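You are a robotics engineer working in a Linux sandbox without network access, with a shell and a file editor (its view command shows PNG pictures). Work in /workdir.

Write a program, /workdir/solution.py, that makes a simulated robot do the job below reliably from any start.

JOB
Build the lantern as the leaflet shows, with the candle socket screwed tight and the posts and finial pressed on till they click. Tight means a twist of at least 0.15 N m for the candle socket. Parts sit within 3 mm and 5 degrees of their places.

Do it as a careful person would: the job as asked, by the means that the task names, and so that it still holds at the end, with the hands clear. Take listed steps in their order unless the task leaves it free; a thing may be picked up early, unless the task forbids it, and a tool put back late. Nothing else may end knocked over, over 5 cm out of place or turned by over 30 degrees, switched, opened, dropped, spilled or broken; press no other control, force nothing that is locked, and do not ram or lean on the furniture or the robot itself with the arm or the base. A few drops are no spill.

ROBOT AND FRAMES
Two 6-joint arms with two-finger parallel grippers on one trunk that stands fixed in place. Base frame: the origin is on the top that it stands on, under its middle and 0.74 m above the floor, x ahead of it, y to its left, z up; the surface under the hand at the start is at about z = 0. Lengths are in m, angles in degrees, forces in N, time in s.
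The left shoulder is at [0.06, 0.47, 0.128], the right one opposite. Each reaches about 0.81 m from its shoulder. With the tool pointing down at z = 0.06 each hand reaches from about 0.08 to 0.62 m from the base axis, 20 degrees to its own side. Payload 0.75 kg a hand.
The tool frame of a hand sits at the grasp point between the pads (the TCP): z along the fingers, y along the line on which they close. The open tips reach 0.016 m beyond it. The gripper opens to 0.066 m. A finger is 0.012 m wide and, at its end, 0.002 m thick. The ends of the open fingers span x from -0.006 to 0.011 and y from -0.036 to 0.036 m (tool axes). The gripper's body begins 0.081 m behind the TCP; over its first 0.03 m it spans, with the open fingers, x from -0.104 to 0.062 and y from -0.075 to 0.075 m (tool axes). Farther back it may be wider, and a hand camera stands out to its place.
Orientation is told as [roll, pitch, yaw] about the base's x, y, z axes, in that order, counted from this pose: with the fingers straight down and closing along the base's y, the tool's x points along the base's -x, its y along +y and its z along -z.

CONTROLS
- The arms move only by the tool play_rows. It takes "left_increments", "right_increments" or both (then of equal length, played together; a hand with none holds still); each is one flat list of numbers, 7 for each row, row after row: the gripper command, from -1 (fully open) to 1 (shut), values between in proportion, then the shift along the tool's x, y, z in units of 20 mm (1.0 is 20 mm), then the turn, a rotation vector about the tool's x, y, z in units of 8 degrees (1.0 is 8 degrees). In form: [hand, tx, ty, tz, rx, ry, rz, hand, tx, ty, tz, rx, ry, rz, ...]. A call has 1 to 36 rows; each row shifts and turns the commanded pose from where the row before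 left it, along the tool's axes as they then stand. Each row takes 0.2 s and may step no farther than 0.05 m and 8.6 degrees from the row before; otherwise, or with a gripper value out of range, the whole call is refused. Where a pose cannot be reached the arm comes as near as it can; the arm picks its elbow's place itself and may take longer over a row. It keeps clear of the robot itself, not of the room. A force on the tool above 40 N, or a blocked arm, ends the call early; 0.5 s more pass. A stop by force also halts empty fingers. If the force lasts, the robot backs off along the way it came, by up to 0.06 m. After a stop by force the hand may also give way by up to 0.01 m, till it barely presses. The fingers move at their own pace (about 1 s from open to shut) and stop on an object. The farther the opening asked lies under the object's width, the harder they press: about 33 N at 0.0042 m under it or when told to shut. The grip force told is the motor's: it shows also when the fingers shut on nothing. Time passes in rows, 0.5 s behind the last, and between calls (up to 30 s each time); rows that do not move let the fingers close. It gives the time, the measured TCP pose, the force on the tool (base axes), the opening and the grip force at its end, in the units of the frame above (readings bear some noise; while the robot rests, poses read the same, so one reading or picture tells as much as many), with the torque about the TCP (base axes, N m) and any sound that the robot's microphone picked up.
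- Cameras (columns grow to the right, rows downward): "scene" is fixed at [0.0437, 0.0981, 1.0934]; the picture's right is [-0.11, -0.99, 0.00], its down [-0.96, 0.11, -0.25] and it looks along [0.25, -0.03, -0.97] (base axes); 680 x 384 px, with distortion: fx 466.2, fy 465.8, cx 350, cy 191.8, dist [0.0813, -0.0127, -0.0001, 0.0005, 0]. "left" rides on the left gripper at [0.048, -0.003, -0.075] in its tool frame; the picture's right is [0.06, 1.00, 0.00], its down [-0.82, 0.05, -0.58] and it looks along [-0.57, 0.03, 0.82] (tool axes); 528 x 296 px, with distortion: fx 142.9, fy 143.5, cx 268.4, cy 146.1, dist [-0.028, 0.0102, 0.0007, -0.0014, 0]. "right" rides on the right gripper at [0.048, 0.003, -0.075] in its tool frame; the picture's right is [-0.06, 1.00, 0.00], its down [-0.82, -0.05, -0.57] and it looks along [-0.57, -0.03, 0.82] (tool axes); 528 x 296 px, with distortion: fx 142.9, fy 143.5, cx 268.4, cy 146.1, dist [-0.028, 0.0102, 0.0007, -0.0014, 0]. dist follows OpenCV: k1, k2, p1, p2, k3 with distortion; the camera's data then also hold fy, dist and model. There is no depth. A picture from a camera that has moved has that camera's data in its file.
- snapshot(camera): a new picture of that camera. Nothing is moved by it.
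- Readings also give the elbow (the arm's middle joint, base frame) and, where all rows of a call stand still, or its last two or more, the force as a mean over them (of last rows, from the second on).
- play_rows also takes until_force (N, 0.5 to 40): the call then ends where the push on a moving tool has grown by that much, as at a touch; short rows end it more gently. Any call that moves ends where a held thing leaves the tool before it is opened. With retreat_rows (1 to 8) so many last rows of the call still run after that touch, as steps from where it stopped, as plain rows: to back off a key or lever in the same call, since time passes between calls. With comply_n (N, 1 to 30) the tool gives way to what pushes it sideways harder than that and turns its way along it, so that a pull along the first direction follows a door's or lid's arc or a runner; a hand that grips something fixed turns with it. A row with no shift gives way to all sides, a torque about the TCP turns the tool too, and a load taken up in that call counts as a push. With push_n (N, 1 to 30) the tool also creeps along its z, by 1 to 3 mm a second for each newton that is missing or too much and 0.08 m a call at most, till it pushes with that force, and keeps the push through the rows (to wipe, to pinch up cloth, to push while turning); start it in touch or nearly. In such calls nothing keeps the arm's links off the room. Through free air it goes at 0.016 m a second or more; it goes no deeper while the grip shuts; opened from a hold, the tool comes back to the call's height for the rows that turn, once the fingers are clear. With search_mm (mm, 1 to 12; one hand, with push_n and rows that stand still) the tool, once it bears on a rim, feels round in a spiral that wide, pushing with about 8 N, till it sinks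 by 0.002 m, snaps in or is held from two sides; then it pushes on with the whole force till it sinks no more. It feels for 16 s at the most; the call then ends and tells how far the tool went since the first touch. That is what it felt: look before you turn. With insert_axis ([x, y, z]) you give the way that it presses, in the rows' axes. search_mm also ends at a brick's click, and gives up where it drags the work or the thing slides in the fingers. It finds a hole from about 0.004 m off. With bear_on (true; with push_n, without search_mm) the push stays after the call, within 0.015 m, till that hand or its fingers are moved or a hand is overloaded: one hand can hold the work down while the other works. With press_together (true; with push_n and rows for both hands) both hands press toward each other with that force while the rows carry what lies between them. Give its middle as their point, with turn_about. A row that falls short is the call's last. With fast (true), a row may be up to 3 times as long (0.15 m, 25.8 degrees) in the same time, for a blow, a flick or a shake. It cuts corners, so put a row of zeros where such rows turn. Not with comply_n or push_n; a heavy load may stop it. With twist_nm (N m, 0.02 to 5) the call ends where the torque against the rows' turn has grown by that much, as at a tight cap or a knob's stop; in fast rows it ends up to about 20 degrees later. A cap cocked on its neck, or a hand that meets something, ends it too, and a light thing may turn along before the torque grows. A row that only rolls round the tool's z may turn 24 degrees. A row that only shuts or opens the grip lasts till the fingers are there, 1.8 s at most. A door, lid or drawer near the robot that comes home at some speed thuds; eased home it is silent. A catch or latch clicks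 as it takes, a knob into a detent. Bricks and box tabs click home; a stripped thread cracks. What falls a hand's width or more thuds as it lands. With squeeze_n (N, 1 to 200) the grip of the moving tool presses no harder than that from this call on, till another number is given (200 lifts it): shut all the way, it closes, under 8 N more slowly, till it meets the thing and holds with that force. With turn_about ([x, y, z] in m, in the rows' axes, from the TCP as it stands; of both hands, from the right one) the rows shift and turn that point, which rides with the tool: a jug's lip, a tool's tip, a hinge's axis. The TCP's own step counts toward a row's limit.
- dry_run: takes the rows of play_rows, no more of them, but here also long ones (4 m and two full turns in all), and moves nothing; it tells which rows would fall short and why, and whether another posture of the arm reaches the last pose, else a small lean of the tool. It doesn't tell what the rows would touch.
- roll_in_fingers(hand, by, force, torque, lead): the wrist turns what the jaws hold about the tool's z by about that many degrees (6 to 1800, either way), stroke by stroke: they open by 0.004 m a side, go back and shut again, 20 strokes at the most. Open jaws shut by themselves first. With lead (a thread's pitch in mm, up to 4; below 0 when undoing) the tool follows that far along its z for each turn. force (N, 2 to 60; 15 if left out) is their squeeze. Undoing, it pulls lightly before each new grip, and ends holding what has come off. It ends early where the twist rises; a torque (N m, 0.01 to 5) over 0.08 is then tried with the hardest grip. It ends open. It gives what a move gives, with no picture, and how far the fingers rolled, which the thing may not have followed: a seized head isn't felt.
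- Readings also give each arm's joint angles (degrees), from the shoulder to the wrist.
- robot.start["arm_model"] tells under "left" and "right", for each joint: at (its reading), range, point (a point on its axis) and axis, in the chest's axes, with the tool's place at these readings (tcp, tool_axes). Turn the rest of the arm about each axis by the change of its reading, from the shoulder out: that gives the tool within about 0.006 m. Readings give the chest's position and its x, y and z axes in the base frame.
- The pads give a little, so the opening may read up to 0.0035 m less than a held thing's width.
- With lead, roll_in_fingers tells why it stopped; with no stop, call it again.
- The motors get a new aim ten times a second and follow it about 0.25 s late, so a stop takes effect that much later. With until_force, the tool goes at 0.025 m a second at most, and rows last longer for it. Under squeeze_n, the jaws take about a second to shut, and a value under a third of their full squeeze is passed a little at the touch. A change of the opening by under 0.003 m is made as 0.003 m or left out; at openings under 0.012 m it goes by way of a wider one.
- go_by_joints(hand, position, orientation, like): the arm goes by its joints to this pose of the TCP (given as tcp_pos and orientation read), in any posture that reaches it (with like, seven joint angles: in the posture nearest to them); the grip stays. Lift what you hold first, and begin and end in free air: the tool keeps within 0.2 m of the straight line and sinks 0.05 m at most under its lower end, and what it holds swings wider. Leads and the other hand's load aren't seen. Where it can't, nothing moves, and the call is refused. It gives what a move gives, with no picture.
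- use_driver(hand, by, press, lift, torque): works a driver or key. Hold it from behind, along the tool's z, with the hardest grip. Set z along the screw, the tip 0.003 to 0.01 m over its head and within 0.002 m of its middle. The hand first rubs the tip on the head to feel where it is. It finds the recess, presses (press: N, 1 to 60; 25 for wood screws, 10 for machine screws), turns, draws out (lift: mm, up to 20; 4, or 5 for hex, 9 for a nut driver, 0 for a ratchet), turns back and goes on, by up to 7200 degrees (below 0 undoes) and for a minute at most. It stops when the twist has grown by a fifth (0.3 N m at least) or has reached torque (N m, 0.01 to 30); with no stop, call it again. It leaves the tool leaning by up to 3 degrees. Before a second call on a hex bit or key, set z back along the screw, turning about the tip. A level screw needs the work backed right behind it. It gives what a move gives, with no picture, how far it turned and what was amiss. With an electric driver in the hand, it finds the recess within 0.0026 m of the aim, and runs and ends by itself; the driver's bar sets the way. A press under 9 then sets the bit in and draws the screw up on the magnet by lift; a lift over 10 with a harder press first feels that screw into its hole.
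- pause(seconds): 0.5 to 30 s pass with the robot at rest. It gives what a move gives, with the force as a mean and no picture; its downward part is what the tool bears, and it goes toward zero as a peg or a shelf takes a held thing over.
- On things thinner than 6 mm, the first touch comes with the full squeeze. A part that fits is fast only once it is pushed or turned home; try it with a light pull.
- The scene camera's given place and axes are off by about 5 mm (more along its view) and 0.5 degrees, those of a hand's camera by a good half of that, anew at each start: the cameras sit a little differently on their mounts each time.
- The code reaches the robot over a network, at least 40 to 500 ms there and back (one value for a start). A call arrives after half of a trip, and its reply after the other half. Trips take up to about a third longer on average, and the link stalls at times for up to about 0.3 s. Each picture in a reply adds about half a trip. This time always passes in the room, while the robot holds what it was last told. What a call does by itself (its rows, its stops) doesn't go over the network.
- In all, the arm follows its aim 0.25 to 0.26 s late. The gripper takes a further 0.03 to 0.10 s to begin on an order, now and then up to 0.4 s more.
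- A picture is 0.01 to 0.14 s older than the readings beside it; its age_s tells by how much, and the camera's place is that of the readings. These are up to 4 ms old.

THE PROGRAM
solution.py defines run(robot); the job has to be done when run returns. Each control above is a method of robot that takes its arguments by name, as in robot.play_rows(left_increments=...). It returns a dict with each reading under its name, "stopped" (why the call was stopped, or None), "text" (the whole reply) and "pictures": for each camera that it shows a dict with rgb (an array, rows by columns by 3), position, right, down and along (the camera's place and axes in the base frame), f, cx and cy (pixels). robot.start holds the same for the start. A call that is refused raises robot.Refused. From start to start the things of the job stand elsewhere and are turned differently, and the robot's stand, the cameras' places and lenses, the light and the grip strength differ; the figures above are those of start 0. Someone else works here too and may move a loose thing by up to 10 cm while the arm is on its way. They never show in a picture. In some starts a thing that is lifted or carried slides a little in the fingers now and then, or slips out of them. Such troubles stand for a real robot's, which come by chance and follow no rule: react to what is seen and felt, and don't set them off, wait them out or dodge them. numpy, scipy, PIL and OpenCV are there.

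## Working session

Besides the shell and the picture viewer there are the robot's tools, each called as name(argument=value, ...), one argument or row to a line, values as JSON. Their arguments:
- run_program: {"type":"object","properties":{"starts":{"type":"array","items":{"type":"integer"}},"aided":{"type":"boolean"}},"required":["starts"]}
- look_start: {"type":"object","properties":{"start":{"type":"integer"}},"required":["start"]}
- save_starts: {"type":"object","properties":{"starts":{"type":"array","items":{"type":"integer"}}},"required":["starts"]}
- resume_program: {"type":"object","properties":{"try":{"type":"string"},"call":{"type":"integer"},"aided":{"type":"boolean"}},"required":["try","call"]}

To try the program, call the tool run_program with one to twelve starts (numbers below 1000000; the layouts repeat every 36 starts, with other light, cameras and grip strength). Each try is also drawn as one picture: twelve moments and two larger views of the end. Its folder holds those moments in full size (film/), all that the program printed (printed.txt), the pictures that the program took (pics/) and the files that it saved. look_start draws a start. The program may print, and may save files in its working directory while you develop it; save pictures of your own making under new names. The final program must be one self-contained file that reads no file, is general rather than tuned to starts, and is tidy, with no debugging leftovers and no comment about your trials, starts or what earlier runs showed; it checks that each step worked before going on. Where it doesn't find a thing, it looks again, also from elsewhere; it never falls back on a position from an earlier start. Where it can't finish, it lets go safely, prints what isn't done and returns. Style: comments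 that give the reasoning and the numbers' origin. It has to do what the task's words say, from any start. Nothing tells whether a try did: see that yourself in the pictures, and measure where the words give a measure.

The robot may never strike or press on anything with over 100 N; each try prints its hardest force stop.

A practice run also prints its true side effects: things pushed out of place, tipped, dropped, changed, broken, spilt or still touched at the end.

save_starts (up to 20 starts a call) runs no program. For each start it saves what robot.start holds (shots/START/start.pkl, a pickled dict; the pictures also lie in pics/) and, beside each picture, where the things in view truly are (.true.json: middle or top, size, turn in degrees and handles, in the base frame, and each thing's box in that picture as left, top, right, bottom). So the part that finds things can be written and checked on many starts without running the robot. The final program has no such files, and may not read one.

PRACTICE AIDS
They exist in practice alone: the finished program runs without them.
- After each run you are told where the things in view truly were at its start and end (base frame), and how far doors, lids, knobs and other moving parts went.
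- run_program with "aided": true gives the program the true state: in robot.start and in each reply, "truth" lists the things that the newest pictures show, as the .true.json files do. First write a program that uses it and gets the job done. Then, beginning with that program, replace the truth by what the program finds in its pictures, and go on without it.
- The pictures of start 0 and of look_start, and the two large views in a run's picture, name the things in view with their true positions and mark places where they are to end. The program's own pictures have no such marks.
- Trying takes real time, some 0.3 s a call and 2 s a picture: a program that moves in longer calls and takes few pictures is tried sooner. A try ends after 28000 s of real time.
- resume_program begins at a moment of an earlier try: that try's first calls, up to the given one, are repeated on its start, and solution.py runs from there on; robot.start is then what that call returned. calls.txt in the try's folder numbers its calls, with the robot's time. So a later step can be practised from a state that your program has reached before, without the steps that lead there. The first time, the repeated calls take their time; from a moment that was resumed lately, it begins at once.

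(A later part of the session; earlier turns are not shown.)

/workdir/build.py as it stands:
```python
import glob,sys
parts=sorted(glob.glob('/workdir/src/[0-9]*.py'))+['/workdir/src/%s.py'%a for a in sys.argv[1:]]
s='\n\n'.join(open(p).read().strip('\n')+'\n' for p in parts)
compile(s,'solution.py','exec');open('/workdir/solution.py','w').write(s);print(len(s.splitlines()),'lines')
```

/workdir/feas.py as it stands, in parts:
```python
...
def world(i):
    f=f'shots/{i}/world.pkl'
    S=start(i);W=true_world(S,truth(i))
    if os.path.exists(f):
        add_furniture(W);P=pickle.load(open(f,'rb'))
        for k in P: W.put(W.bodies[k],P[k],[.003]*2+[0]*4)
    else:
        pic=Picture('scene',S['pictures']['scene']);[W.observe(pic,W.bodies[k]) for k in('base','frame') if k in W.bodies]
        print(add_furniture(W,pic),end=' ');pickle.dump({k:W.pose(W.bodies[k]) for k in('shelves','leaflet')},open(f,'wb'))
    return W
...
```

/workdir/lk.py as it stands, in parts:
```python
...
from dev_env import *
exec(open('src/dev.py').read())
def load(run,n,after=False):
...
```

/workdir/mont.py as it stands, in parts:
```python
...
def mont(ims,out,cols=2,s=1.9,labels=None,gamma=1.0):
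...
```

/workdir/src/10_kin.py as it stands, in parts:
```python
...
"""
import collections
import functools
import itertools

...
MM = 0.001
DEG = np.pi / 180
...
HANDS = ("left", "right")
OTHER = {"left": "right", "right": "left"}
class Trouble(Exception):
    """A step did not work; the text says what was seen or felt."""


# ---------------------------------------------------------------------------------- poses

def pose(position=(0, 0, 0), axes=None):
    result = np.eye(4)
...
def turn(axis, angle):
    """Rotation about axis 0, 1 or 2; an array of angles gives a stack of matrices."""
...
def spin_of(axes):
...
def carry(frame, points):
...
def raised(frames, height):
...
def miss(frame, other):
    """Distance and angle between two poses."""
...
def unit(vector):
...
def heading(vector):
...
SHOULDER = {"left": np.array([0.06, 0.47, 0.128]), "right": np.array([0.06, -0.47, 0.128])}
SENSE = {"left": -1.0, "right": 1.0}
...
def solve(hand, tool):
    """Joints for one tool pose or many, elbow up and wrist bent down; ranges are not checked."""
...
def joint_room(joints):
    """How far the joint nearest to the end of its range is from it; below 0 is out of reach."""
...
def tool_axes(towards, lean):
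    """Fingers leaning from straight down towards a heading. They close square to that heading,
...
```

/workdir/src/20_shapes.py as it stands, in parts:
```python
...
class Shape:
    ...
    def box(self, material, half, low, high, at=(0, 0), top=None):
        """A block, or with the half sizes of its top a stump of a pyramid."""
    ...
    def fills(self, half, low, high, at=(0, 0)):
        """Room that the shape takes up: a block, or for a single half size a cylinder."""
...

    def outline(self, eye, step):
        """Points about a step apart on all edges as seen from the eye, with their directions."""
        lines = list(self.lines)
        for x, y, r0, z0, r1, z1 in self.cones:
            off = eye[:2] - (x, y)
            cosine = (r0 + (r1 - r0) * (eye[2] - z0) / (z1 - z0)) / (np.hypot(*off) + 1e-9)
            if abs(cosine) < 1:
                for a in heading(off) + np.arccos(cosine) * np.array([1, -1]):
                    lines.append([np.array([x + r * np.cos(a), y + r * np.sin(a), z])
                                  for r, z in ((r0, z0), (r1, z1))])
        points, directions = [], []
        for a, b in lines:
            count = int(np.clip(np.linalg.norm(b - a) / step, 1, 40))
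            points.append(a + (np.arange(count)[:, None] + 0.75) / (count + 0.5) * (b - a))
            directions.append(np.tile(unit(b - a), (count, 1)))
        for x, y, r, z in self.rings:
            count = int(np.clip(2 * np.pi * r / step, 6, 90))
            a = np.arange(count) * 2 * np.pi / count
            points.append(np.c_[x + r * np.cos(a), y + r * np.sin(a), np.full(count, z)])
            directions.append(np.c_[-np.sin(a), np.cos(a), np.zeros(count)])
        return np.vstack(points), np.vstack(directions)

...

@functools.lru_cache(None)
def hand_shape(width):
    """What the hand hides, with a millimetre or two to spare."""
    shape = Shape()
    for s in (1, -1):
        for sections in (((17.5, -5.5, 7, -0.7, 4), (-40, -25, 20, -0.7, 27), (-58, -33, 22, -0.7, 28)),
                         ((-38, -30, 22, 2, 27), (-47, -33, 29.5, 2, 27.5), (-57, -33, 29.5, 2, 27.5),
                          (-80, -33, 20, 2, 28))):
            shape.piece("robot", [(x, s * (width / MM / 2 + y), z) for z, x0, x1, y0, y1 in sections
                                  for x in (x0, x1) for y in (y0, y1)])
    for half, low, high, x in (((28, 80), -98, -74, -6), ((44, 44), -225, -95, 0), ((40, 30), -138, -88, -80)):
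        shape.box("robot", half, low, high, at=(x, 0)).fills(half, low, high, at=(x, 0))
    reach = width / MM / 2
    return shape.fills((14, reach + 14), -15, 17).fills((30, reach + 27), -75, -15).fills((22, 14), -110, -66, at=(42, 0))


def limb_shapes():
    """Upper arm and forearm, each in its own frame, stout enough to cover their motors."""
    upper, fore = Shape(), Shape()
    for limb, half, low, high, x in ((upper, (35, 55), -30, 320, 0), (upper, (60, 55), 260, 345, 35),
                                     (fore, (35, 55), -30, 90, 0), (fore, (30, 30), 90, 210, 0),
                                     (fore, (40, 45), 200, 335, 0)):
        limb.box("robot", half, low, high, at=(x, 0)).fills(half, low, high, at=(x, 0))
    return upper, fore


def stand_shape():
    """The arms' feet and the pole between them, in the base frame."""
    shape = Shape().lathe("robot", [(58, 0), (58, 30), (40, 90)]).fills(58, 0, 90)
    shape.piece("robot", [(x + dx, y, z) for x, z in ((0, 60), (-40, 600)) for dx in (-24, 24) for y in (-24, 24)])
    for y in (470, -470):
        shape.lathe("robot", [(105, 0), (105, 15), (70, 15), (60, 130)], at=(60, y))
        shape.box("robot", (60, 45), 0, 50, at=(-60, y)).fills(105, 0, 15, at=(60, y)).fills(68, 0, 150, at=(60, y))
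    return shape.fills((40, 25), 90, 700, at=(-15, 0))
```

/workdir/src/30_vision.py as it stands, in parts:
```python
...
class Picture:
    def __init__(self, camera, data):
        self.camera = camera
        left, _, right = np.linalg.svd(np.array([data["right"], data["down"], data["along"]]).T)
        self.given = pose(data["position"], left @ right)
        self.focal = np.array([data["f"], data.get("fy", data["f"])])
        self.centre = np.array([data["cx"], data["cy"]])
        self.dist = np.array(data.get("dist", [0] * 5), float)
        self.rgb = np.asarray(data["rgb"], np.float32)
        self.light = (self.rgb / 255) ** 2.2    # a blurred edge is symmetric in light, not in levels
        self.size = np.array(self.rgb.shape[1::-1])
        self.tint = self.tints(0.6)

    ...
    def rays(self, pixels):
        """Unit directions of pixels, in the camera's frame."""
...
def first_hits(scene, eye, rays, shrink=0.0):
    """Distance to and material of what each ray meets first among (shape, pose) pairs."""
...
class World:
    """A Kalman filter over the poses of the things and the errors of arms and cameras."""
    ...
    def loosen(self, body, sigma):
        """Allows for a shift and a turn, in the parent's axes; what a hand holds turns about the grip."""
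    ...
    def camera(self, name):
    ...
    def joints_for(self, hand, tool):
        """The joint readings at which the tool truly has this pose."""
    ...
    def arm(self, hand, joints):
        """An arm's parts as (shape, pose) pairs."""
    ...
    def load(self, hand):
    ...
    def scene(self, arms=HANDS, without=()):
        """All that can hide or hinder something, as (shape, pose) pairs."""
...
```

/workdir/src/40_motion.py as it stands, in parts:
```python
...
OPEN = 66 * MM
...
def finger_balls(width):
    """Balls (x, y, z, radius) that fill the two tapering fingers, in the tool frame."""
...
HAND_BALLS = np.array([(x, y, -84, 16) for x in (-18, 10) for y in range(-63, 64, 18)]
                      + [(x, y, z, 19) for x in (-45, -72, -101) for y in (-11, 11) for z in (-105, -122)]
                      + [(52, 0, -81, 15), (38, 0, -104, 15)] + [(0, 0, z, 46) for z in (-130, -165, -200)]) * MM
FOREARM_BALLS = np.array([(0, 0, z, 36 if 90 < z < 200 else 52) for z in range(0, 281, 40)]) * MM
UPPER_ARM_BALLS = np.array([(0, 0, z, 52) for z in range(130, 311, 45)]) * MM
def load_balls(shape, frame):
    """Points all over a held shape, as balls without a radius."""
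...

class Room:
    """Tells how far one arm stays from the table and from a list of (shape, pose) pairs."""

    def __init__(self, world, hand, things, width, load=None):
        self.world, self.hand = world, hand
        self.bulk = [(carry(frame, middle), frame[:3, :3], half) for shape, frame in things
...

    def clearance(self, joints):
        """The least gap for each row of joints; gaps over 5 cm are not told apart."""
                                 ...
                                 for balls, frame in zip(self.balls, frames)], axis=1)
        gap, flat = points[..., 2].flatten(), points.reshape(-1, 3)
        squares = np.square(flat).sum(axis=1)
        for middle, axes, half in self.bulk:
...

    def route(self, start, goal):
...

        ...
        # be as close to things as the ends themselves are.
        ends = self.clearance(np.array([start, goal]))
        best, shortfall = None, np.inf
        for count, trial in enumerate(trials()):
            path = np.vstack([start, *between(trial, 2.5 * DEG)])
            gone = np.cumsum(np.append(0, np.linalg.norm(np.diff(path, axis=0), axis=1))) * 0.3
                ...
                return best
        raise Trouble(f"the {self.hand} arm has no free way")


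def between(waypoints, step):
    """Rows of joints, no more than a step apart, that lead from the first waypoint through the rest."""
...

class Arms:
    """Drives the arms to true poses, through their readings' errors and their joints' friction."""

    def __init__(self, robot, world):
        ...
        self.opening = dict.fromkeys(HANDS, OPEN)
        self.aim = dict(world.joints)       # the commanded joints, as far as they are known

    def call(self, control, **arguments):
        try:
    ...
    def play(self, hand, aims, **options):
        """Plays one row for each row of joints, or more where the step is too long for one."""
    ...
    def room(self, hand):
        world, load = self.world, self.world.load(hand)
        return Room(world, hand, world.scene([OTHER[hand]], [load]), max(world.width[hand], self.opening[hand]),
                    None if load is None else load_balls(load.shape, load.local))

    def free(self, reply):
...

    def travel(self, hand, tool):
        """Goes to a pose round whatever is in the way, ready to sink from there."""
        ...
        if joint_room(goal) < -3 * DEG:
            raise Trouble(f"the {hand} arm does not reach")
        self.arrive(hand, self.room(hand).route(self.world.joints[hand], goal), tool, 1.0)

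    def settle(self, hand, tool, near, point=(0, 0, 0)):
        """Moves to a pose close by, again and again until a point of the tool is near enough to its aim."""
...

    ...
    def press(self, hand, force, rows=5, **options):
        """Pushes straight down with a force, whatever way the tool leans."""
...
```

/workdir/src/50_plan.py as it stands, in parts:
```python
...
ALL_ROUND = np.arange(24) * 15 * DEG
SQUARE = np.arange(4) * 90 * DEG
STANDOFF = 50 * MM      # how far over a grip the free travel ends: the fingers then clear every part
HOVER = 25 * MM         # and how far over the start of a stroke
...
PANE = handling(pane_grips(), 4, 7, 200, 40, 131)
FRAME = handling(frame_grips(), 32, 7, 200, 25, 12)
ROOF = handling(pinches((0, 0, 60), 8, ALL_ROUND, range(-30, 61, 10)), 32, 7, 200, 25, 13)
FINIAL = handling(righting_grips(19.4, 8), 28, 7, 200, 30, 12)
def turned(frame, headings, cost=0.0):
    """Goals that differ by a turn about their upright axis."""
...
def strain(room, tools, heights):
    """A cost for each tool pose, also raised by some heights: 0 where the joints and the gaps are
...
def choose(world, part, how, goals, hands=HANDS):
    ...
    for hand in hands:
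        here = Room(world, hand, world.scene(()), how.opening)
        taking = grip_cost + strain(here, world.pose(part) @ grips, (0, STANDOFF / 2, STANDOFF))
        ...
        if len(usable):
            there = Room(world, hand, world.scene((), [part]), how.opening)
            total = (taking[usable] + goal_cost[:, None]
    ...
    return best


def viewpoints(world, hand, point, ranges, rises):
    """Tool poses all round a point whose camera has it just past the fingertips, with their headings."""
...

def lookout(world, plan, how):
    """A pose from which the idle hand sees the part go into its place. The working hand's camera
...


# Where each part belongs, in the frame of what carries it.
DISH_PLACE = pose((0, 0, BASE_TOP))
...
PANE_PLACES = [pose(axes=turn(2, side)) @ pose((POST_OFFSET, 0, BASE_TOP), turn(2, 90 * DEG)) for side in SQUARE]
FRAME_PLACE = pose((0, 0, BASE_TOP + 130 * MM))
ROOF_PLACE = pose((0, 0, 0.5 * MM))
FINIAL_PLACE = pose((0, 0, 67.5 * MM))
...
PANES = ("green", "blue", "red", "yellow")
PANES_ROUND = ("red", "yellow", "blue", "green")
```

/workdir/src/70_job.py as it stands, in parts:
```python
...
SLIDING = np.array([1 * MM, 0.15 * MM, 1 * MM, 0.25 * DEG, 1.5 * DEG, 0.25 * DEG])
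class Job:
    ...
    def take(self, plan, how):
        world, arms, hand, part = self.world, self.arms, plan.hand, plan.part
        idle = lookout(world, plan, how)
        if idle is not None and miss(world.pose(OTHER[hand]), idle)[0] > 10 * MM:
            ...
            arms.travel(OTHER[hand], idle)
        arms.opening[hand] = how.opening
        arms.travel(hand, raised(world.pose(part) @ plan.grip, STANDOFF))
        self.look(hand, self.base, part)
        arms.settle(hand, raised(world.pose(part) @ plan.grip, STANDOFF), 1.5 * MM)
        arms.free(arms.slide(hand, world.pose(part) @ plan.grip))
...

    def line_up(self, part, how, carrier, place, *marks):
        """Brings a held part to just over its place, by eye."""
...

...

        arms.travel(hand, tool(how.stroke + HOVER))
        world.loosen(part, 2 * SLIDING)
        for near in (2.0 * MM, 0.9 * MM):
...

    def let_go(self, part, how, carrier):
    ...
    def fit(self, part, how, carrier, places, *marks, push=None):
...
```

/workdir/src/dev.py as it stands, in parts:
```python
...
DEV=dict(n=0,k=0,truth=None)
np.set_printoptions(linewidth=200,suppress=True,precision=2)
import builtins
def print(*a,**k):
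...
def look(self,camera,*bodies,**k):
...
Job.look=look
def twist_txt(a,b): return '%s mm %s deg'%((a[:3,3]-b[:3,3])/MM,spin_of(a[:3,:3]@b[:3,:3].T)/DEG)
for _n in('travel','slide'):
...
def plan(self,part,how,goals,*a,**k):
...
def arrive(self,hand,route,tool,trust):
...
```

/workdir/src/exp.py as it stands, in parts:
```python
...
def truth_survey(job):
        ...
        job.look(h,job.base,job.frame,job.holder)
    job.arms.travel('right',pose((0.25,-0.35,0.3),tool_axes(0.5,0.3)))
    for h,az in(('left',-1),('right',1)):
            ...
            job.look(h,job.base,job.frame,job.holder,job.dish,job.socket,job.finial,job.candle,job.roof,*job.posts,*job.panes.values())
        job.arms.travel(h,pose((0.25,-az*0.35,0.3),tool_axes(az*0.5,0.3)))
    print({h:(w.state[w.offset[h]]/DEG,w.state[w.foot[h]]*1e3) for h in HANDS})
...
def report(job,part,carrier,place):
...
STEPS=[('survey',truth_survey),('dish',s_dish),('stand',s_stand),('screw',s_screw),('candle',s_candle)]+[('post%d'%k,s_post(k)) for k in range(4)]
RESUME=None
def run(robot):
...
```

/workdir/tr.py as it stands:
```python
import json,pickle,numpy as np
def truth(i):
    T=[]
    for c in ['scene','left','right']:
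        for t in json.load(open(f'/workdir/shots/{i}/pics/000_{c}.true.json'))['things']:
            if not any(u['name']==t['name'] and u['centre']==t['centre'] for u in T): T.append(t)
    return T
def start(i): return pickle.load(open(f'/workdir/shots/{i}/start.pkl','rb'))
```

View /workdir/runs/015_start2/film.png

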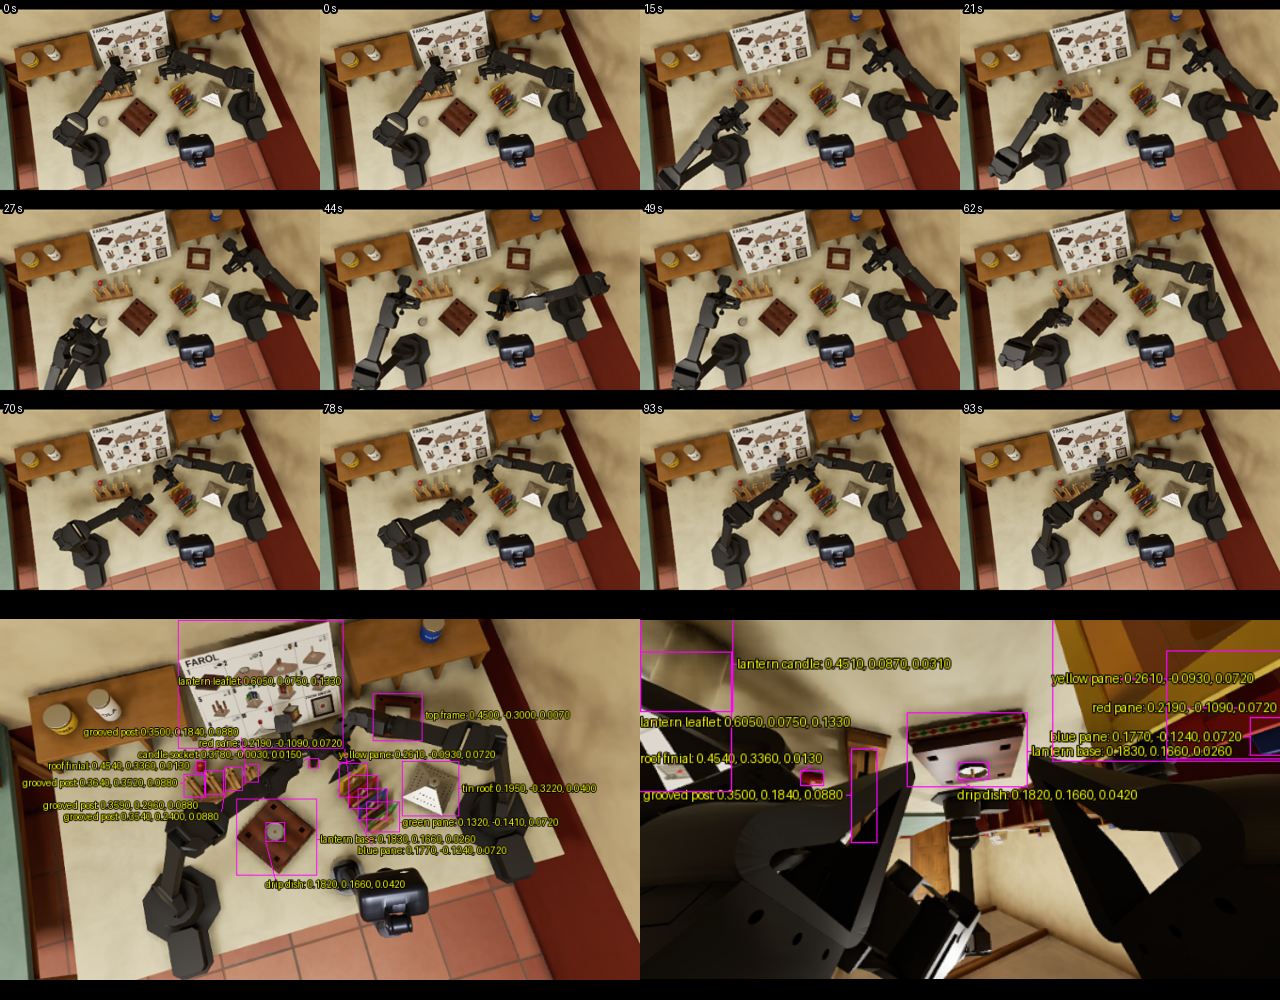

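```bash
cd /workdir; python3 - <<'E'
from tr import *;from mont import mont
I=[1,4,7,10,13,15,24,26,28,29,31,33]
mont([start(i)['pictures']['scene']['rgb'] for i in I],'v/a.png',3,0.95,I)
E
```

```text
(no output)
```

View /workdir/v/a.png

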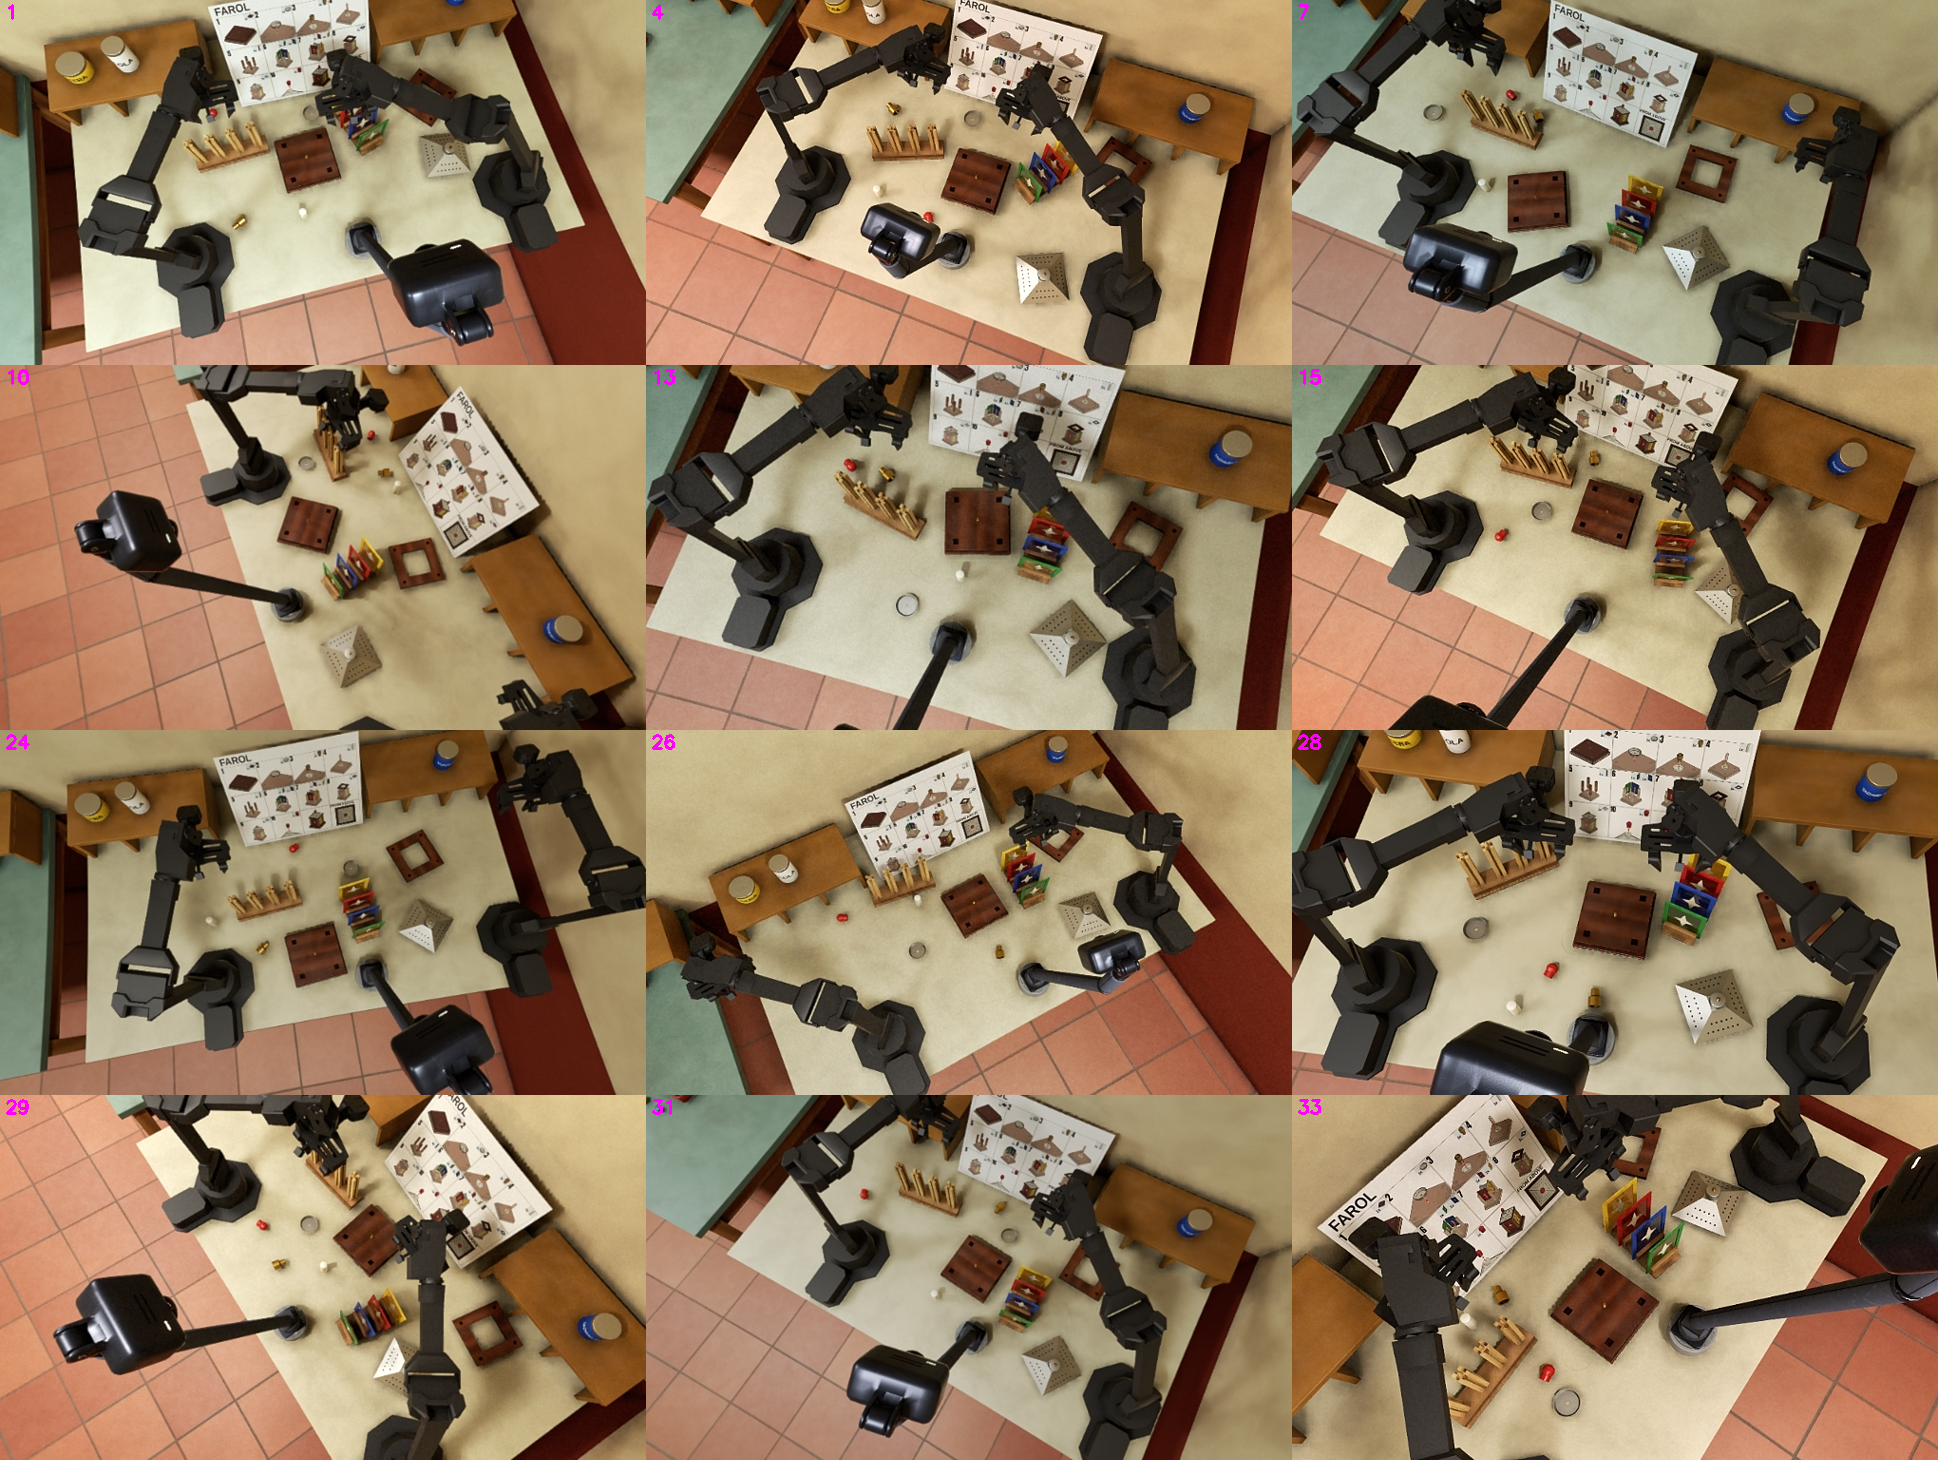

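```bash
cd /workdir; python3 - <<'E'
from dev_env import *
import feas
I=[1,4,7,10,13,15,24,26,28,29,31,33]
def ray(i,x,y):
    k=I.index(i);u=np.array([(x-646*(k%3))/.95,(y-365*(k//3))/.95])
    p=Picture('scene',start(i)['pictures']['scene']);return p.given[:3,3],p.given[:3,:3]@p.rays([u])[0]
for i,pts in((1,[(585,360),(530,260)]),(24,[(560,1090),(533,1000)]),(26,[(1265,1080),(1180,960)]),(4,[(1182,360),(1215,250)]),(15,[(1805,725),(1850,610)])):
    o=[]
    for x,y in pts:
        e,d=ray(i,x,y);o.append((e+d*(-0.74-e[2])/d[2])[:2])
    print(i,np.round(o,2).tolist(),pickle.load(open(f'shots/{i}/world.pkl','rb'))['shelves'][:2,3] if feas.world(i) else 0)
A=np.zeros((3,3));b=np.zeros(3)
for i,x,y in((1,445,280),(4,900,233),(7,1458,257),(10,135,532),(26,1112,955),(29,130,1315),(31,900,1383),(24,440,1045)):
    e,d=ray(i,x,y);P=np.eye(3)-np.outer(d,d);A+=P;b+=P@e;print(i,e)
c=np.linalg.solve(A,b);print(c)
for i in range(36):
    S=start(i);print(i,np.round(S['pictures']['scene']['position'],2),np.round(S['left_tcp_pos'],2),np.round(S['right_tcp_pos'],2))
E
```

```text
1 [[-0.65, -0.87], [-0.2, -0.81]] [0.542 0.07 ]
24 [[-0.62, -0.88], [-0.21, -0.89]] [0.538 0.166]
26 [[-0.69, -0.83], [-0.09, -0.84]] [0.542 0.068]
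4 [[0.05, -0.93], [0.54, -0.97]] [0.49  0.018]
15 [[-0.06, -1.04], [0.51, -1.06]] [0.54  0.072]
1 [-0.0965  0.1166  1.0954]
4 [-0.2474 -0.1718  1.364 ]
7 [-0.1486 -0.1996  1.1477]
10 [ 0.0488 -0.2628  1.135 ]
26 [-0.2248  0.3169  1.5174]
29 [ 0.0378 -0.1599  1.0998]
31 [-0.0707 -0.0646  1.1035]
24 [-0.0475  0.1235  1.1233]
[-0.1222  0.0015  0.688 ]
0 [0.04 0.1  1.09] [0.36 0.27 0.26] [ 0.28 -0.06  0.27]
1 [-0.1   0.12  1.1 ] [0.37 0.3  0.22] [ 0.29 -0.01  0.22]
2 [-0.16  0.1   1.4 ] [0.3  0.19 0.25] [ 0.28 -0.07  0.27]
3 [ 0.   -0.    1.17] [0.27 0.36 0.35] [ 0.39 -0.47  0.2 ]
4 [-0.25 -0.17  1.36] [0.36 0.21 0.22] [ 0.34 -0.08  0.22]
5 [-0.28  1.1   1.32] [0.36 0.2  0.22] [ 0.35 -0.06  0.22]
6 [-0.01 -0.09  1.14] [0.33 0.38 0.34] [ 0.39 -0.47  0.2 ]
7 [-0.15 -0.2   1.15] [0.33 0.37 0.27] [ 0.39 -0.47  0.2 ]
8 [-0.06 -0.14  1.1 ] [0.33 0.26 0.27] [ 0.29 -0.02  0.22]
9 [-0.22 -0.22  1.35] [0.3  0.3  0.34] [ 0.35 -0.03  0.22]
10 [ 0.05 -0.26  1.14] [0.29 0.3  0.3 ] [ 0.39 -0.47  0.2 ]
11 [-0.12  0.09  1.18] [0.32 0.16 0.25] [ 0.33 -0.12  0.22]
12 [ 0.03 -0.13  1.  ] [0.37 0.2  0.22] [ 0.33 -0.14  0.25]
13 [ 0.02 -0.08  1.11] [0.38 0.25 0.22] [ 0.35 -0.06  0.22]
14 [ 0.01 -0.49  0.93] [0.44 0.4  0.22] [0.29 0.   0.22]
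15 [ 0.07 -0.1   1.05] [0.35 0.23 0.22] [ 0.33 -0.12  0.25]
16 [ 0.05 -0.02  1.11] [0.35 0.36 0.29] [ 0.39 -0.47  0.2 ]
17 [-0.18  0.08  1.38] [0.36 0.21 0.22] [ 0.34 -0.07  0.22]
18 [-0.07 -0.25  1.38] [0.32 0.27 0.29] [ 0.35 -0.03  0.22]
19 [-0.06 -0.09  1.06] [0.27 0.23 0.32] [ 0.34 -0.07  0.22]
20 [0.01 0.16 1.18] [0.3  0.38 0.35] [ 0.39 -0.47  0.2 ]
21 [-0.09 -0.02  1.08] [0.27 0.23 0.32] [ 0.28 -0.04  0.25]
22 [-0.08 -0.09  1.09] [0.39 0.28 0.22] [ 0.35 -0.05  0.22]
23 [ 0.08 -0.14  1.09] [0.31 0.28 0.29] [ 0.29 -0.03  0.22]
24 [-0.05  0.12  1.12] [0.32 0.39 0.27] [ 0.39 -0.47  0.2 ]
25 [-0.04 -0.22  1.09] [0.29 0.3  0.35] [ 0.4  -0.47  0.2 ]
26 [-0.22  0.32  1.52] [0.32 0.73 0.25] [ 0.32 -0.16  0.26]
27 [0.1  0.   1.11] [0.38 0.28 0.26] [ 0.34 -0.07  0.22]
28 [-0.13 -0.09  1.06] [0.32 0.15 0.22] [ 0.33 -0.13  0.22]
29 [ 0.04 -0.16  1.1 ] [0.27 0.23 0.32] [ 0.35 -0.07  0.22]
30 [-0.01  0.14  1.09] [0.42 0.32 0.22] [ 0.29 -0.01  0.22]
31 [-0.07 -0.06  1.1 ] [0.43 0.35 0.22] [ 0.35 -0.06  0.22]
32 [0.04 0.33 1.08] [0.32 0.16 0.27] [ 0.34 -0.11  0.25]
33 [-0.03  0.28  1.01] [0.33 0.26 0.28] [ 0.28 -0.07  0.26]
34 [-0.18 -0.47  0.93] [0.27 0.4  0.3 ] [ 0.39 -0.47  0.2 ]
35 [-0.14  0.4   0.92] [0.4  0.26 0.22] [ 0.35 -0.06  0.22]
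```

```bash
cd /workdir; python3 - <<'E'
p='src/20_shapes.py';s=open(p).read()
s=s.replace('''    """The arms' feet and the pole between them, in the base frame."""''','''    """The arms' feet, the pole between them with its head, and the wall on the right, in the base frame."""''')
s=s.replace('''    return shape.fills((40, 25), 90, 700, at=(-15, 0))''','''    shape.box("robot", (65, 65), 610, 740, at=(-120, 0)).fills((80, 70), 600, 750, at=(-110, 0))
    return shape.fills((40, 25), 90, 700, at=(-15, 0)).fills((900, 20), 0, 900, at=(0, -790))''')
# the other arm is kept further off than things are
s=s.replace('''        shape.box("robot", half, low, high, at=(x, 0)).fills(half, low, high, at=(x, 0))
    reach = width / MM / 2
    return shape.fills((14, reach + 14), -15, 17).fills((30, reach + 27), -75, -15).fills((22, 14), -110, -66, at=(42, 0))
''','''        shape.box("robot", half, low, high, at=(x, 0)).fills(half, low, high, at=(x, 0))
    reach = width / MM / 2
    shape.fills((14, reach + 14), -15, 17).fills((30, reach + 27), -75, -15)
    return shape.fills((22, 14), -110, -66, at=(42, 0)).padded(ARM_GAP)
''')
s=s.replace("    return upper, fore\n","    return upper.padded(ARM_GAP), fore.padded(ARM_GAP)\n")
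s=s.replace('''    def outline(self, eye, step):''','''    def padded(self, margin):
        self.bulk = [(middle, half + margin) for middle, half in self.bulk]
        return self

    def outline(self, eye, step):''')
s=s.replace('''@functools.lru_cache(None)
def hand_shape''','''ARM_GAP = 12 * MM       # extra room round an arm: between two arms the errors of both add up


@functools.lru_cache(None)
def hand_shape''')
open(p,'w').write(s)

p='src/40_motion.py';s=open(p).read()
old=s[s.index("    def travel(self, hand, tool):"):s.index("    def settle(")]
new='''    def travel(self, hand, tool, *next_poses):
        """Goes to a pose round whatever is in the way, ready to sink from there. The other arm
        withdraws if it hinders that or the poses that come next."""
        world, other = self.world, OTHER[hand]
        goals = world.joints_for(hand, np.array([tool, *next_poses]))
        if joint_room(goals[0]) < -3 * DEG:
            raise Trouble(f"the {hand} arm does not reach")
        balls = self.room(hand).balls
        if Room(world, hand, world.arm(other, world.joints[other]), balls, table=False).clearance(goals).min() < 5 * MM:
            self.park(other)
        try:
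            route = self.room(hand).route(world.joints[hand], goals[0])
        except Trouble:
            self.park(other)
            route = self.room(hand).route(world.joints[hand], goals[0])
        self.arrive(hand, route, tool, 1.0)

    def park(self, hand):
        goal = solve(hand, self.rest[hand])
        if np.abs(goal - self.world.joints[hand]).max() > 5 * DEG:
            self.free(self.play(hand, between(self.room(hand).route(self.world.joints[hand], goal), 6 * DEG)))

'''
s=s.replace(old,new)
s=s.replace('''        self.aim = dict(world.joints)       # the commanded joints, as far as they are known
''','''        self.aim = dict(world.joints)       # the commanded joints, as far as they are known
        self.rest = {hand: resting_pose(world, hand) for hand in HANDS}
''')
s=s.replace('''class Arms:''','''def resting_pose(world, hand):
    """A pose close to the shoulder, clear of the work, that hides little of it from the scene camera."""
    eye = world.camera("scene")[0][:3, 3]
    spots = np.array(list(itertools.product(np.arange(0.03, 0.54, 0.03), np.arange(-0.45, 0.63, 0.03), [0.0])))
    poses = []
    for outward, (radius, height, lean) in itertools.product((20, 45, 70, 95), ((0.2, 0.3, 0), (0.3, 0.42, 40))):
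        towards = -SENSE[hand] * outward * DEG
        poses.append(pose(SHOULDER[hand] * (1, 1, 0) + turn(2, towards) @ (radius, 0, height),
                          tool_axes(towards, lean * DEG)))
    room = Room(world, hand, world.scene(()), arm_balls(OPEN))
    return min((tool for tool in poses if room.clearance(solve(hand, tool))[0] > 0.03), key=lambda tool: np.isfinite(
        first_hits(world.arm(hand, solve(hand, tool)), eye, unit(spots - eye))[0]).sum())


class Arms:''')
old=s[s.index("class Room:"):s.index("    def clearance(")]
new='''def arm_balls(width, load=None):
    """Balls that fill the upper arm, the forearm and the hand with its load, and what their gaps count.
    The fingers' place is known much better than the outline of the rest, so theirs count threefold."""
    hand = [(HAND_BALLS, 1), (finger_balls(round(width, 3)), 3)]
    if load is not None:
        hand.append((load_balls(load.shape, load.local), 1))
    return [np.vstack([np.c_[balls, np.full(len(balls), gain)] for balls, gain in link])
            for link in ([(UPPER_ARM_BALLS, 1)], [(FOREARM_BALLS, 1)], hand)]


class Room:
    """Tells how far one arm stays from the table and from a list of (shape, pose) pairs."""

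    def __init__(self, world, hand, things, balls, table=True):
        self.world, self.hand, self.balls, self.table = world, hand, balls, table
        self.bulk = [(carry(frame, middle), frame[:3, :3], half) for shape, frame in things
                     for middle, half in shape.bulk]
        self.radius, self.gain = np.vstack(balls)[:, 3:].T

'''
s=s.replace(old,new)
s=s.replace("        gap, flat = points[..., 2].flatten(), points.reshape(-1, 3)\n","        flat = points.reshape(-1, 3)\n        gap = flat[:, 2] + (0 if self.table else 1)\n")
s=s.replace('''        return Room(world, hand, world.scene([OTHER[hand]], [load]), max(world.width[hand], self.opening[hand]),
                    None if load is None else load_balls(load.shape, load.local))''','''        return Room(world, hand, world.scene([OTHER[hand]], [load]),
                    arm_balls(max(world.width[hand], self.opening[hand]), load))''')
s=s.replace('''        ends = self.clearance(np.array([start, goal]))
''','''        ends = self.clearance(np.array([start, goal]))
        if ends[1] < -2 * MM:
            raise Trouble(f"there is no room for the {self.hand} arm")
''')
open(p,'w').write(s)
p='src/50_plan.py';s=open(p).read()
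s=s.replace("world.scene(()), how.opening)","world.scene(()), arm_balls(how.opening))").replace("[part]), how.opening)","[part]), arm_balls(how.opening))")
old=s[s.index("def lookout("):s.index("# Where each part belongs")]
new='''def lookout(world, hand, marks, busy=(), across=None, ranges=(0.2, 0.25, 0.3), rises=(12, 25, 40)):
    """A pose from which a hand sees some points well, clear of the other arm where it is and at
    some poses to come; if a heading is given, it looks across that. Returns a cost and the pose."""
    other = OTHER[hand]
    worker = [world.arm(other, world.joints_for(other, tool)) for tool in busy]
    room = Room(world, hand, world.scene([other] if busy else []) + sum(worker, []), arm_balls(OPEN))
    middle = marks.mean(axis=0)
    tools, headings = viewpoints(world, hand, middle, ranges, rises)
    joints = world.joints_for(hand, tools)
    cost = strain(room, tools, [0]) + np.linalg.norm(tools[:, :3, 3] - middle, axis=1) * 6
    cost += np.minimum(np.abs(joints - world.joints[hand]).sum(axis=1) / (120 * DEG), 0.6)
    if across is not None:
        cost += np.cos(headings - across) ** 2 * 1.5
    screens = world.scene([other] if busy else [])
    best = np.inf, None
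    for index in np.argsort(cost)[:40]:
        if cost[index] >= best[0]:
            break
        eye = (tools[index] @ world.seat[hand])[:3, 3]
        reach = np.linalg.norm(marks - eye, axis=1)
        hidden = np.mean(first_hits(screens, eye, unit(marks - eye))[0] < reach - 0.03)
        total = cost[index] + 4 * hidden + max(1 - room.clearance(joints[index])[0] / 0.03, 0) * 4
        if total < best[0]:
            best = total, tools[index]
    return best


'''
s=s.replace(old,new)
open(p,'w').write(s)
p='src/70_job.py';s=open(p).read()
old=s[s.index("        idle = lookout(world, plan, how)"):s.index("        self.look(hand, self.base, part)\n        arms.settle(hand, raised(world.pose(part)")]
new='''        arms.opening[hand] = how.opening
        arms.travel(hand, raised(world.pose(part) @ plan.grip, STANDOFF), world.pose(part) @ plan.grip)
'''
s=s.replace(old,new)
s=s.replace('''        arms.travel(hand, tool(how.stroke + HOVER))
''','''        arms.travel(hand, tool(how.stroke + HOVER), tool(0))
        self.watch(part, [tool(0), tool(how.stroke), tool(STANDOFF)])
''')
s=s.replace('''    def line_up(''','''    def watch(self, part, stops):
        """Has the idle hand look at the foot of a held part. The holding hand's camera judges
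        distance poorly, so a view across its own is best."""
        world, idle = self.world, OTHER[part.parent]
        marks = load_balls(part.shape, stops[1] @ part.local)[:, :3]
        marks = marks[marks[:, 2] < marks[:, 2].min() + 0.04]
        _, tool = lookout(world, idle, marks, stops, heading(stops[0][:3, 1]) + np.pi / 2)
        if tool is not None and miss(world.pose(idle), tool)[0] > 12 * MM:
            self.arms.opening[idle] = OPEN
            with contextlib.suppress(NoWay):
                self.arms.visit(idle, tool)

    def line_up(''')
open(p,'w').write(s)
p='src/40_motion.py';s=open(p).read()
s=s.replace('raise Trouble(f"the {self.hand} arm has no free way")','raise NoWay(f"the {self.hand} arm has no free way")').replace('raise Trouble(f"there is no room','raise NoWay(f"there is no room').replace('raise Trouble(f"the {hand} arm does not reach")','raise NoWay(f"the {hand} arm does not reach")').replace("        except Trouble:\n            self.park(other)","        except NoWay:\n            self.park(other)")
old=s[s.index("    def park(self, hand):"):s.index("    def settle(")]
new='''    def visit(self, hand, tool):
        """Goes roughly to a pose, which is enough for a look."""
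        goal = self.world.joints_for(hand, tool)
        if np.abs(goal - self.world.joints[hand]).max() > 3 * DEG:
            rows = between(self.room(hand).route(self.world.joints[hand], goal), 6 * DEG)
            self.free(self.play(hand, rows + rows[-1:]))

    def park(self, hand):
        self.visit(hand, self.rest[hand])

'''
s=s.replace(old,new)
open(p,'w').write(s)
p='src/10_kin.py';s=open(p).read()
s=s.replace("import collections\n","import collections\nimport contextlib\n").replace('''what was seen or felt."""
''','''what was seen or felt."""


class NoWay(Trouble):
    """An arm cannot get to a pose; nothing has moved."""
''')
open(p,'w').write(s)
p='src/exp.py';s=open(p).read()
s=s.replace("job.arms.travel('right',pose((0.25,-0.35,0.3),tool_axes(0.5,0.3)))","job.arms.park('right')").replace("job.arms.travel(h,pose((0.25,-az*0.35,0.3),tool_axes(az*0.5,0.3)))","job.arms.park(h)")
open(p,'w').write(s)
p='src/dev.py';s=open(p).read()
s=s.replace("np.set_printoptions(linewidth=200,suppress=True,precision=2)","np.set_printoptions(linewidth=200,suppress=True,precision=1)").replace("""def twist_txt(a,b): return '%s mm %s deg'%((a[:3,3]-b[:3,3])/MM,spin_of(a[:3,:3]@b[:3,:3].T)/DEG)""","""def twist_txt(a,b): return '[%.1f %.1f %.1f]mm [%.1f %.1f %.1f]d'%(*(a[:3,3]-b[:3,3])/MM,*spin_of(a[:3,:3]@b[:3,:3].T)/DEG)""")
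open(p,'w').write(s)
E
python3 build.py dev exp; python3 - <<'E'
import sys;sys.path.insert(0,'/workdir')
from dev_env import *
for i in (0,2,5,14,26,34,35):
    W=World(start(i));t=time.time()
    print(i,[(resting_pose(W,h)[:3,3].round(2),(solve(h,resting_pose(W,h))/DEG).round()) for h in HANDS],time.time()-t)
E
```

```text
1521 lines
0 [(array([0.25, 0.54, 0.3 ]), array([-20., -28., 103.,  -0., 105.,   0.])), (array([ 0.25, -0.54,  0.3 ]), array([-20., -28., 103.,   0., 105.,   0.]))] 0.034865617752075195
2 [(array([0.34, 0.57, 0.42]), array([-20., -28.,  87.,  -0.,  80.,   0.])), (array([ 0.25, -0.54,  0.3 ]), array([-20., -28., 103.,   0., 105.,   0.]))] 0.03436398506164551
5 [(array([0.34, 0.57, 0.42]), array([-20., -28.,  87.,  -0.,  80.,   0.])), (array([ 0.25, -0.54,  0.3 ]), array([-20., -28., 103.,   0., 105.,   0.]))] 0.04059600830078125
14 [(array([0.25, 0.54, 0.3 ]), array([-20., -28., 103.,  -0., 105.,   0.])), (array([ 0.2 , -0.61,  0.3 ]), array([-45., -28., 103.,   0., 105.,   0.]))] 0.032213687896728516
26 [(array([0.2 , 0.61, 0.3 ]), array([-45., -28., 103.,  -0., 105.,   0.])), (array([ 0.25, -0.54,  0.3 ]), array([-20., -28., 103.,   0., 105.,   0.]))] 0.034488677978515625
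34 [(array([0.25, 0.54, 0.3 ]), array([-20., -28., 103.,  -0., 105.,   0.])), (array([ 0.25, -0.54,  0.3 ]), array([-20., -28., 103.,   0., 105.,   0.]))] 0.031614065170288086
35 [(array([0.34, 0.57, 0.42]), array([-20., -28.,  87.,  -0.,  80.,   0.])), (array([ 0.25, -0.54,  0.3 ]), array([-20., -28., 103.,   0., 105.,   0.]))] 0.037606000900268555
```

```bash
cd /workdir; python3 - <<'E'
p='src/exp.py';s=open(p).read()
s=s.replace("STEPS=[","""def s_pane(c):
    def f(job):
        P=job.panes[c];base=job.world.pose(job.base)
        front=int(np.argmin([(base@X)[0,3] for X in PANE_PLACES]))
        plan,place=job.fit(P,PANE,job.base,turned(PANE_PLACES[(front+PANES_ROUND.index(c))%4],SQUARE[::2]),*job.posts);report(job,P,job.base,place)
        job.let_go(P,PANE,job.base);report(job,P,job.base,place)
    return f
def s_any(name,how,carrier,places,marks=lambda j:[],push=()):
    def f(job):
        P=getattr(job,name);C=getattr(job,carrier)
        plan,place=job.fit(P,how,C,places,*marks(job));report(job,P,C,place)
        for n in push:
            r=job.arms.press(plan.hand,n);job.world.loosen(P,SLIDING);job.look(OTHER[plan.hand],job.base,P);report(job,P,C,place)
        job.let_go(P,how,C);report(job,P,C,place)
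    return f
STEPS=[""")
s=s.replace("RESUME=None","""STEPS+=[(c,s_pane(c)) for c in PANES]+[('frame',s_any('frame',FRAME,'base',turned(FRAME_PLACE,SQUARE),lambda j:j.posts)),('roof',s_any('roof',ROOF,'frame',turned(ROOF_PLACE,SQUARE),lambda j:[j.frame])),
  ('finial',s_any('finial',FINIAL,'roof',turned(FINIAL_PLACE,ALL_ROUND),lambda j:[j.roof],(10,20)))]
RESUME=None""")
open(p,'w').write(s)
E
python3 build.py dev exp
```

```text
1538 lines
```

run_program(
  starts=[2],
  aided=true,
)

```text
start 2: the program crashed; ended at 373 s after 166 calls; force stops 1, the hardest at 45 N; side effects: far post1 is still touched; picture: runs/016_start2/film.png
truly, at the start (base frame, m): lantern base middle [0.183, 0.166, 0.026], turned 35.0 degrees; drip dish middle [0.213, 0.371, 0.006], turned -79.0 degrees; lantern candle middle [0.451, 0.087, 0.031], turned -13.0 degrees; blue pane middle [0.177, -0.124, 0.072], turned -70.0 degrees; yellow pane middle [0.261, -0.093, 0.072], turned -70.0 degrees; red pane middle [0.219, -0.109, 0.072], turned -70.0 degrees; green pane middle [0.132, -0.141, 0.072], turned -70.0 degrees; top frame middle [0.45, -0.3, 0.007], turned -111.0 degrees; tin roof middle [0.195, -0.322, 0.04], turned 138.0 degrees; candle socket middle [0.378, -0.003, 0.015], turned -16.0 degrees; grooved post middle [0.364, 0.352, 0.088], turned -95.0 degrees; grooved post middle [0.359, 0.296, 0.088], turned -95.0 degrees; grooved post middle [0.354, 0.24, 0.088], turned -95.0 degrees; grooved post middle [0.35, 0.184, 0.088], turned -95.0 degrees; roof finial middle [0.454, 0.336, 0.013], turned 156.0 degrees; post holder middle [0.357, 0.268, 0.012], turned -95.0 degrees
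truly, at the end (base frame, m): lantern base middle [0.297, 0.246, 0.026], turned -22.0 degrees; drip dish middle [0.297, 0.246, 0.042], turned -171.0 degrees; lantern candle middle [0.296, 0.246, 0.087], turned -93.0 degrees; blue pane middle [0.177, -0.124, 0.072], turned -70.0 degrees; yellow pane middle [0.261, -0.093, 0.072], turned -70.0 degrees; red pane middle [0.219, -0.109, 0.072], turned -70.0 degrees; green pane middle [0.132, -0.141, 0.072], turned -70.0 degrees; top frame middle [0.45, -0.3, 0.007], turned -111.0 degrees; tin roof middle [0.195, -0.322, 0.04], turned 138.0 degrees; candle socket middle [0.297, 0.246, 0.057], turned -148.0 degrees; grooved post middle [0.368, 0.278, 0.1], turned 159.0 degrees; grooved post middle [0.448, 0.29, 0.088], turned -113.0 degrees; grooved post middle [0.426, 0.238, 0.088], turned -113.0 degrees; grooved post middle [0.404, 0.186, 0.088], turned -113.0 degrees; post holder middle [0.437, 0.264, 0.012], turned -113.0 degrees; pane holder middle [0.197, -0.117, 0.017], turned -70.0 degrees
Traceback (most recent call last):
  File "solution.py", line 1538, in run
    f(job);checkpoint(job,name)
    ~^^^^^
  File "solution.py", line 1506, in f
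    plan,place=job.fit(P,POST,job.base,turned(POST_PLACES[k],SQUARE));report(job,P,job.base,place)
               ~~~~~~~^^^^^^^^^^^^^^^^^^^^^^^^^^^^^^^^^^^^^^^^^^^^^^^
  File "solution.py", line 1350, in fit
    self.take(plan, how)
    ~~~~~~~~~^^^^^^^^^^^
  File "solution.py", line 1303, in take
    arms.free(arms.slide(hand, world.pose(part) @ plan.grip))
    ~~~~~~~~~^^^^^^^^^^^^^^^^^^^^^^^^^^^^^^^^^^^^^^^^^^^^^^^^
  File "solution.py", line 1012, in free
    raise Trouble(f"a move was cut short: {reply['stopped']}")
<run_path>.Trouble: a move was cut short: stopped in row 6 (left hand): the force on the tool passed its limit at 45 N (the readings are from after the stop); the commanded pose is now the measured one
```

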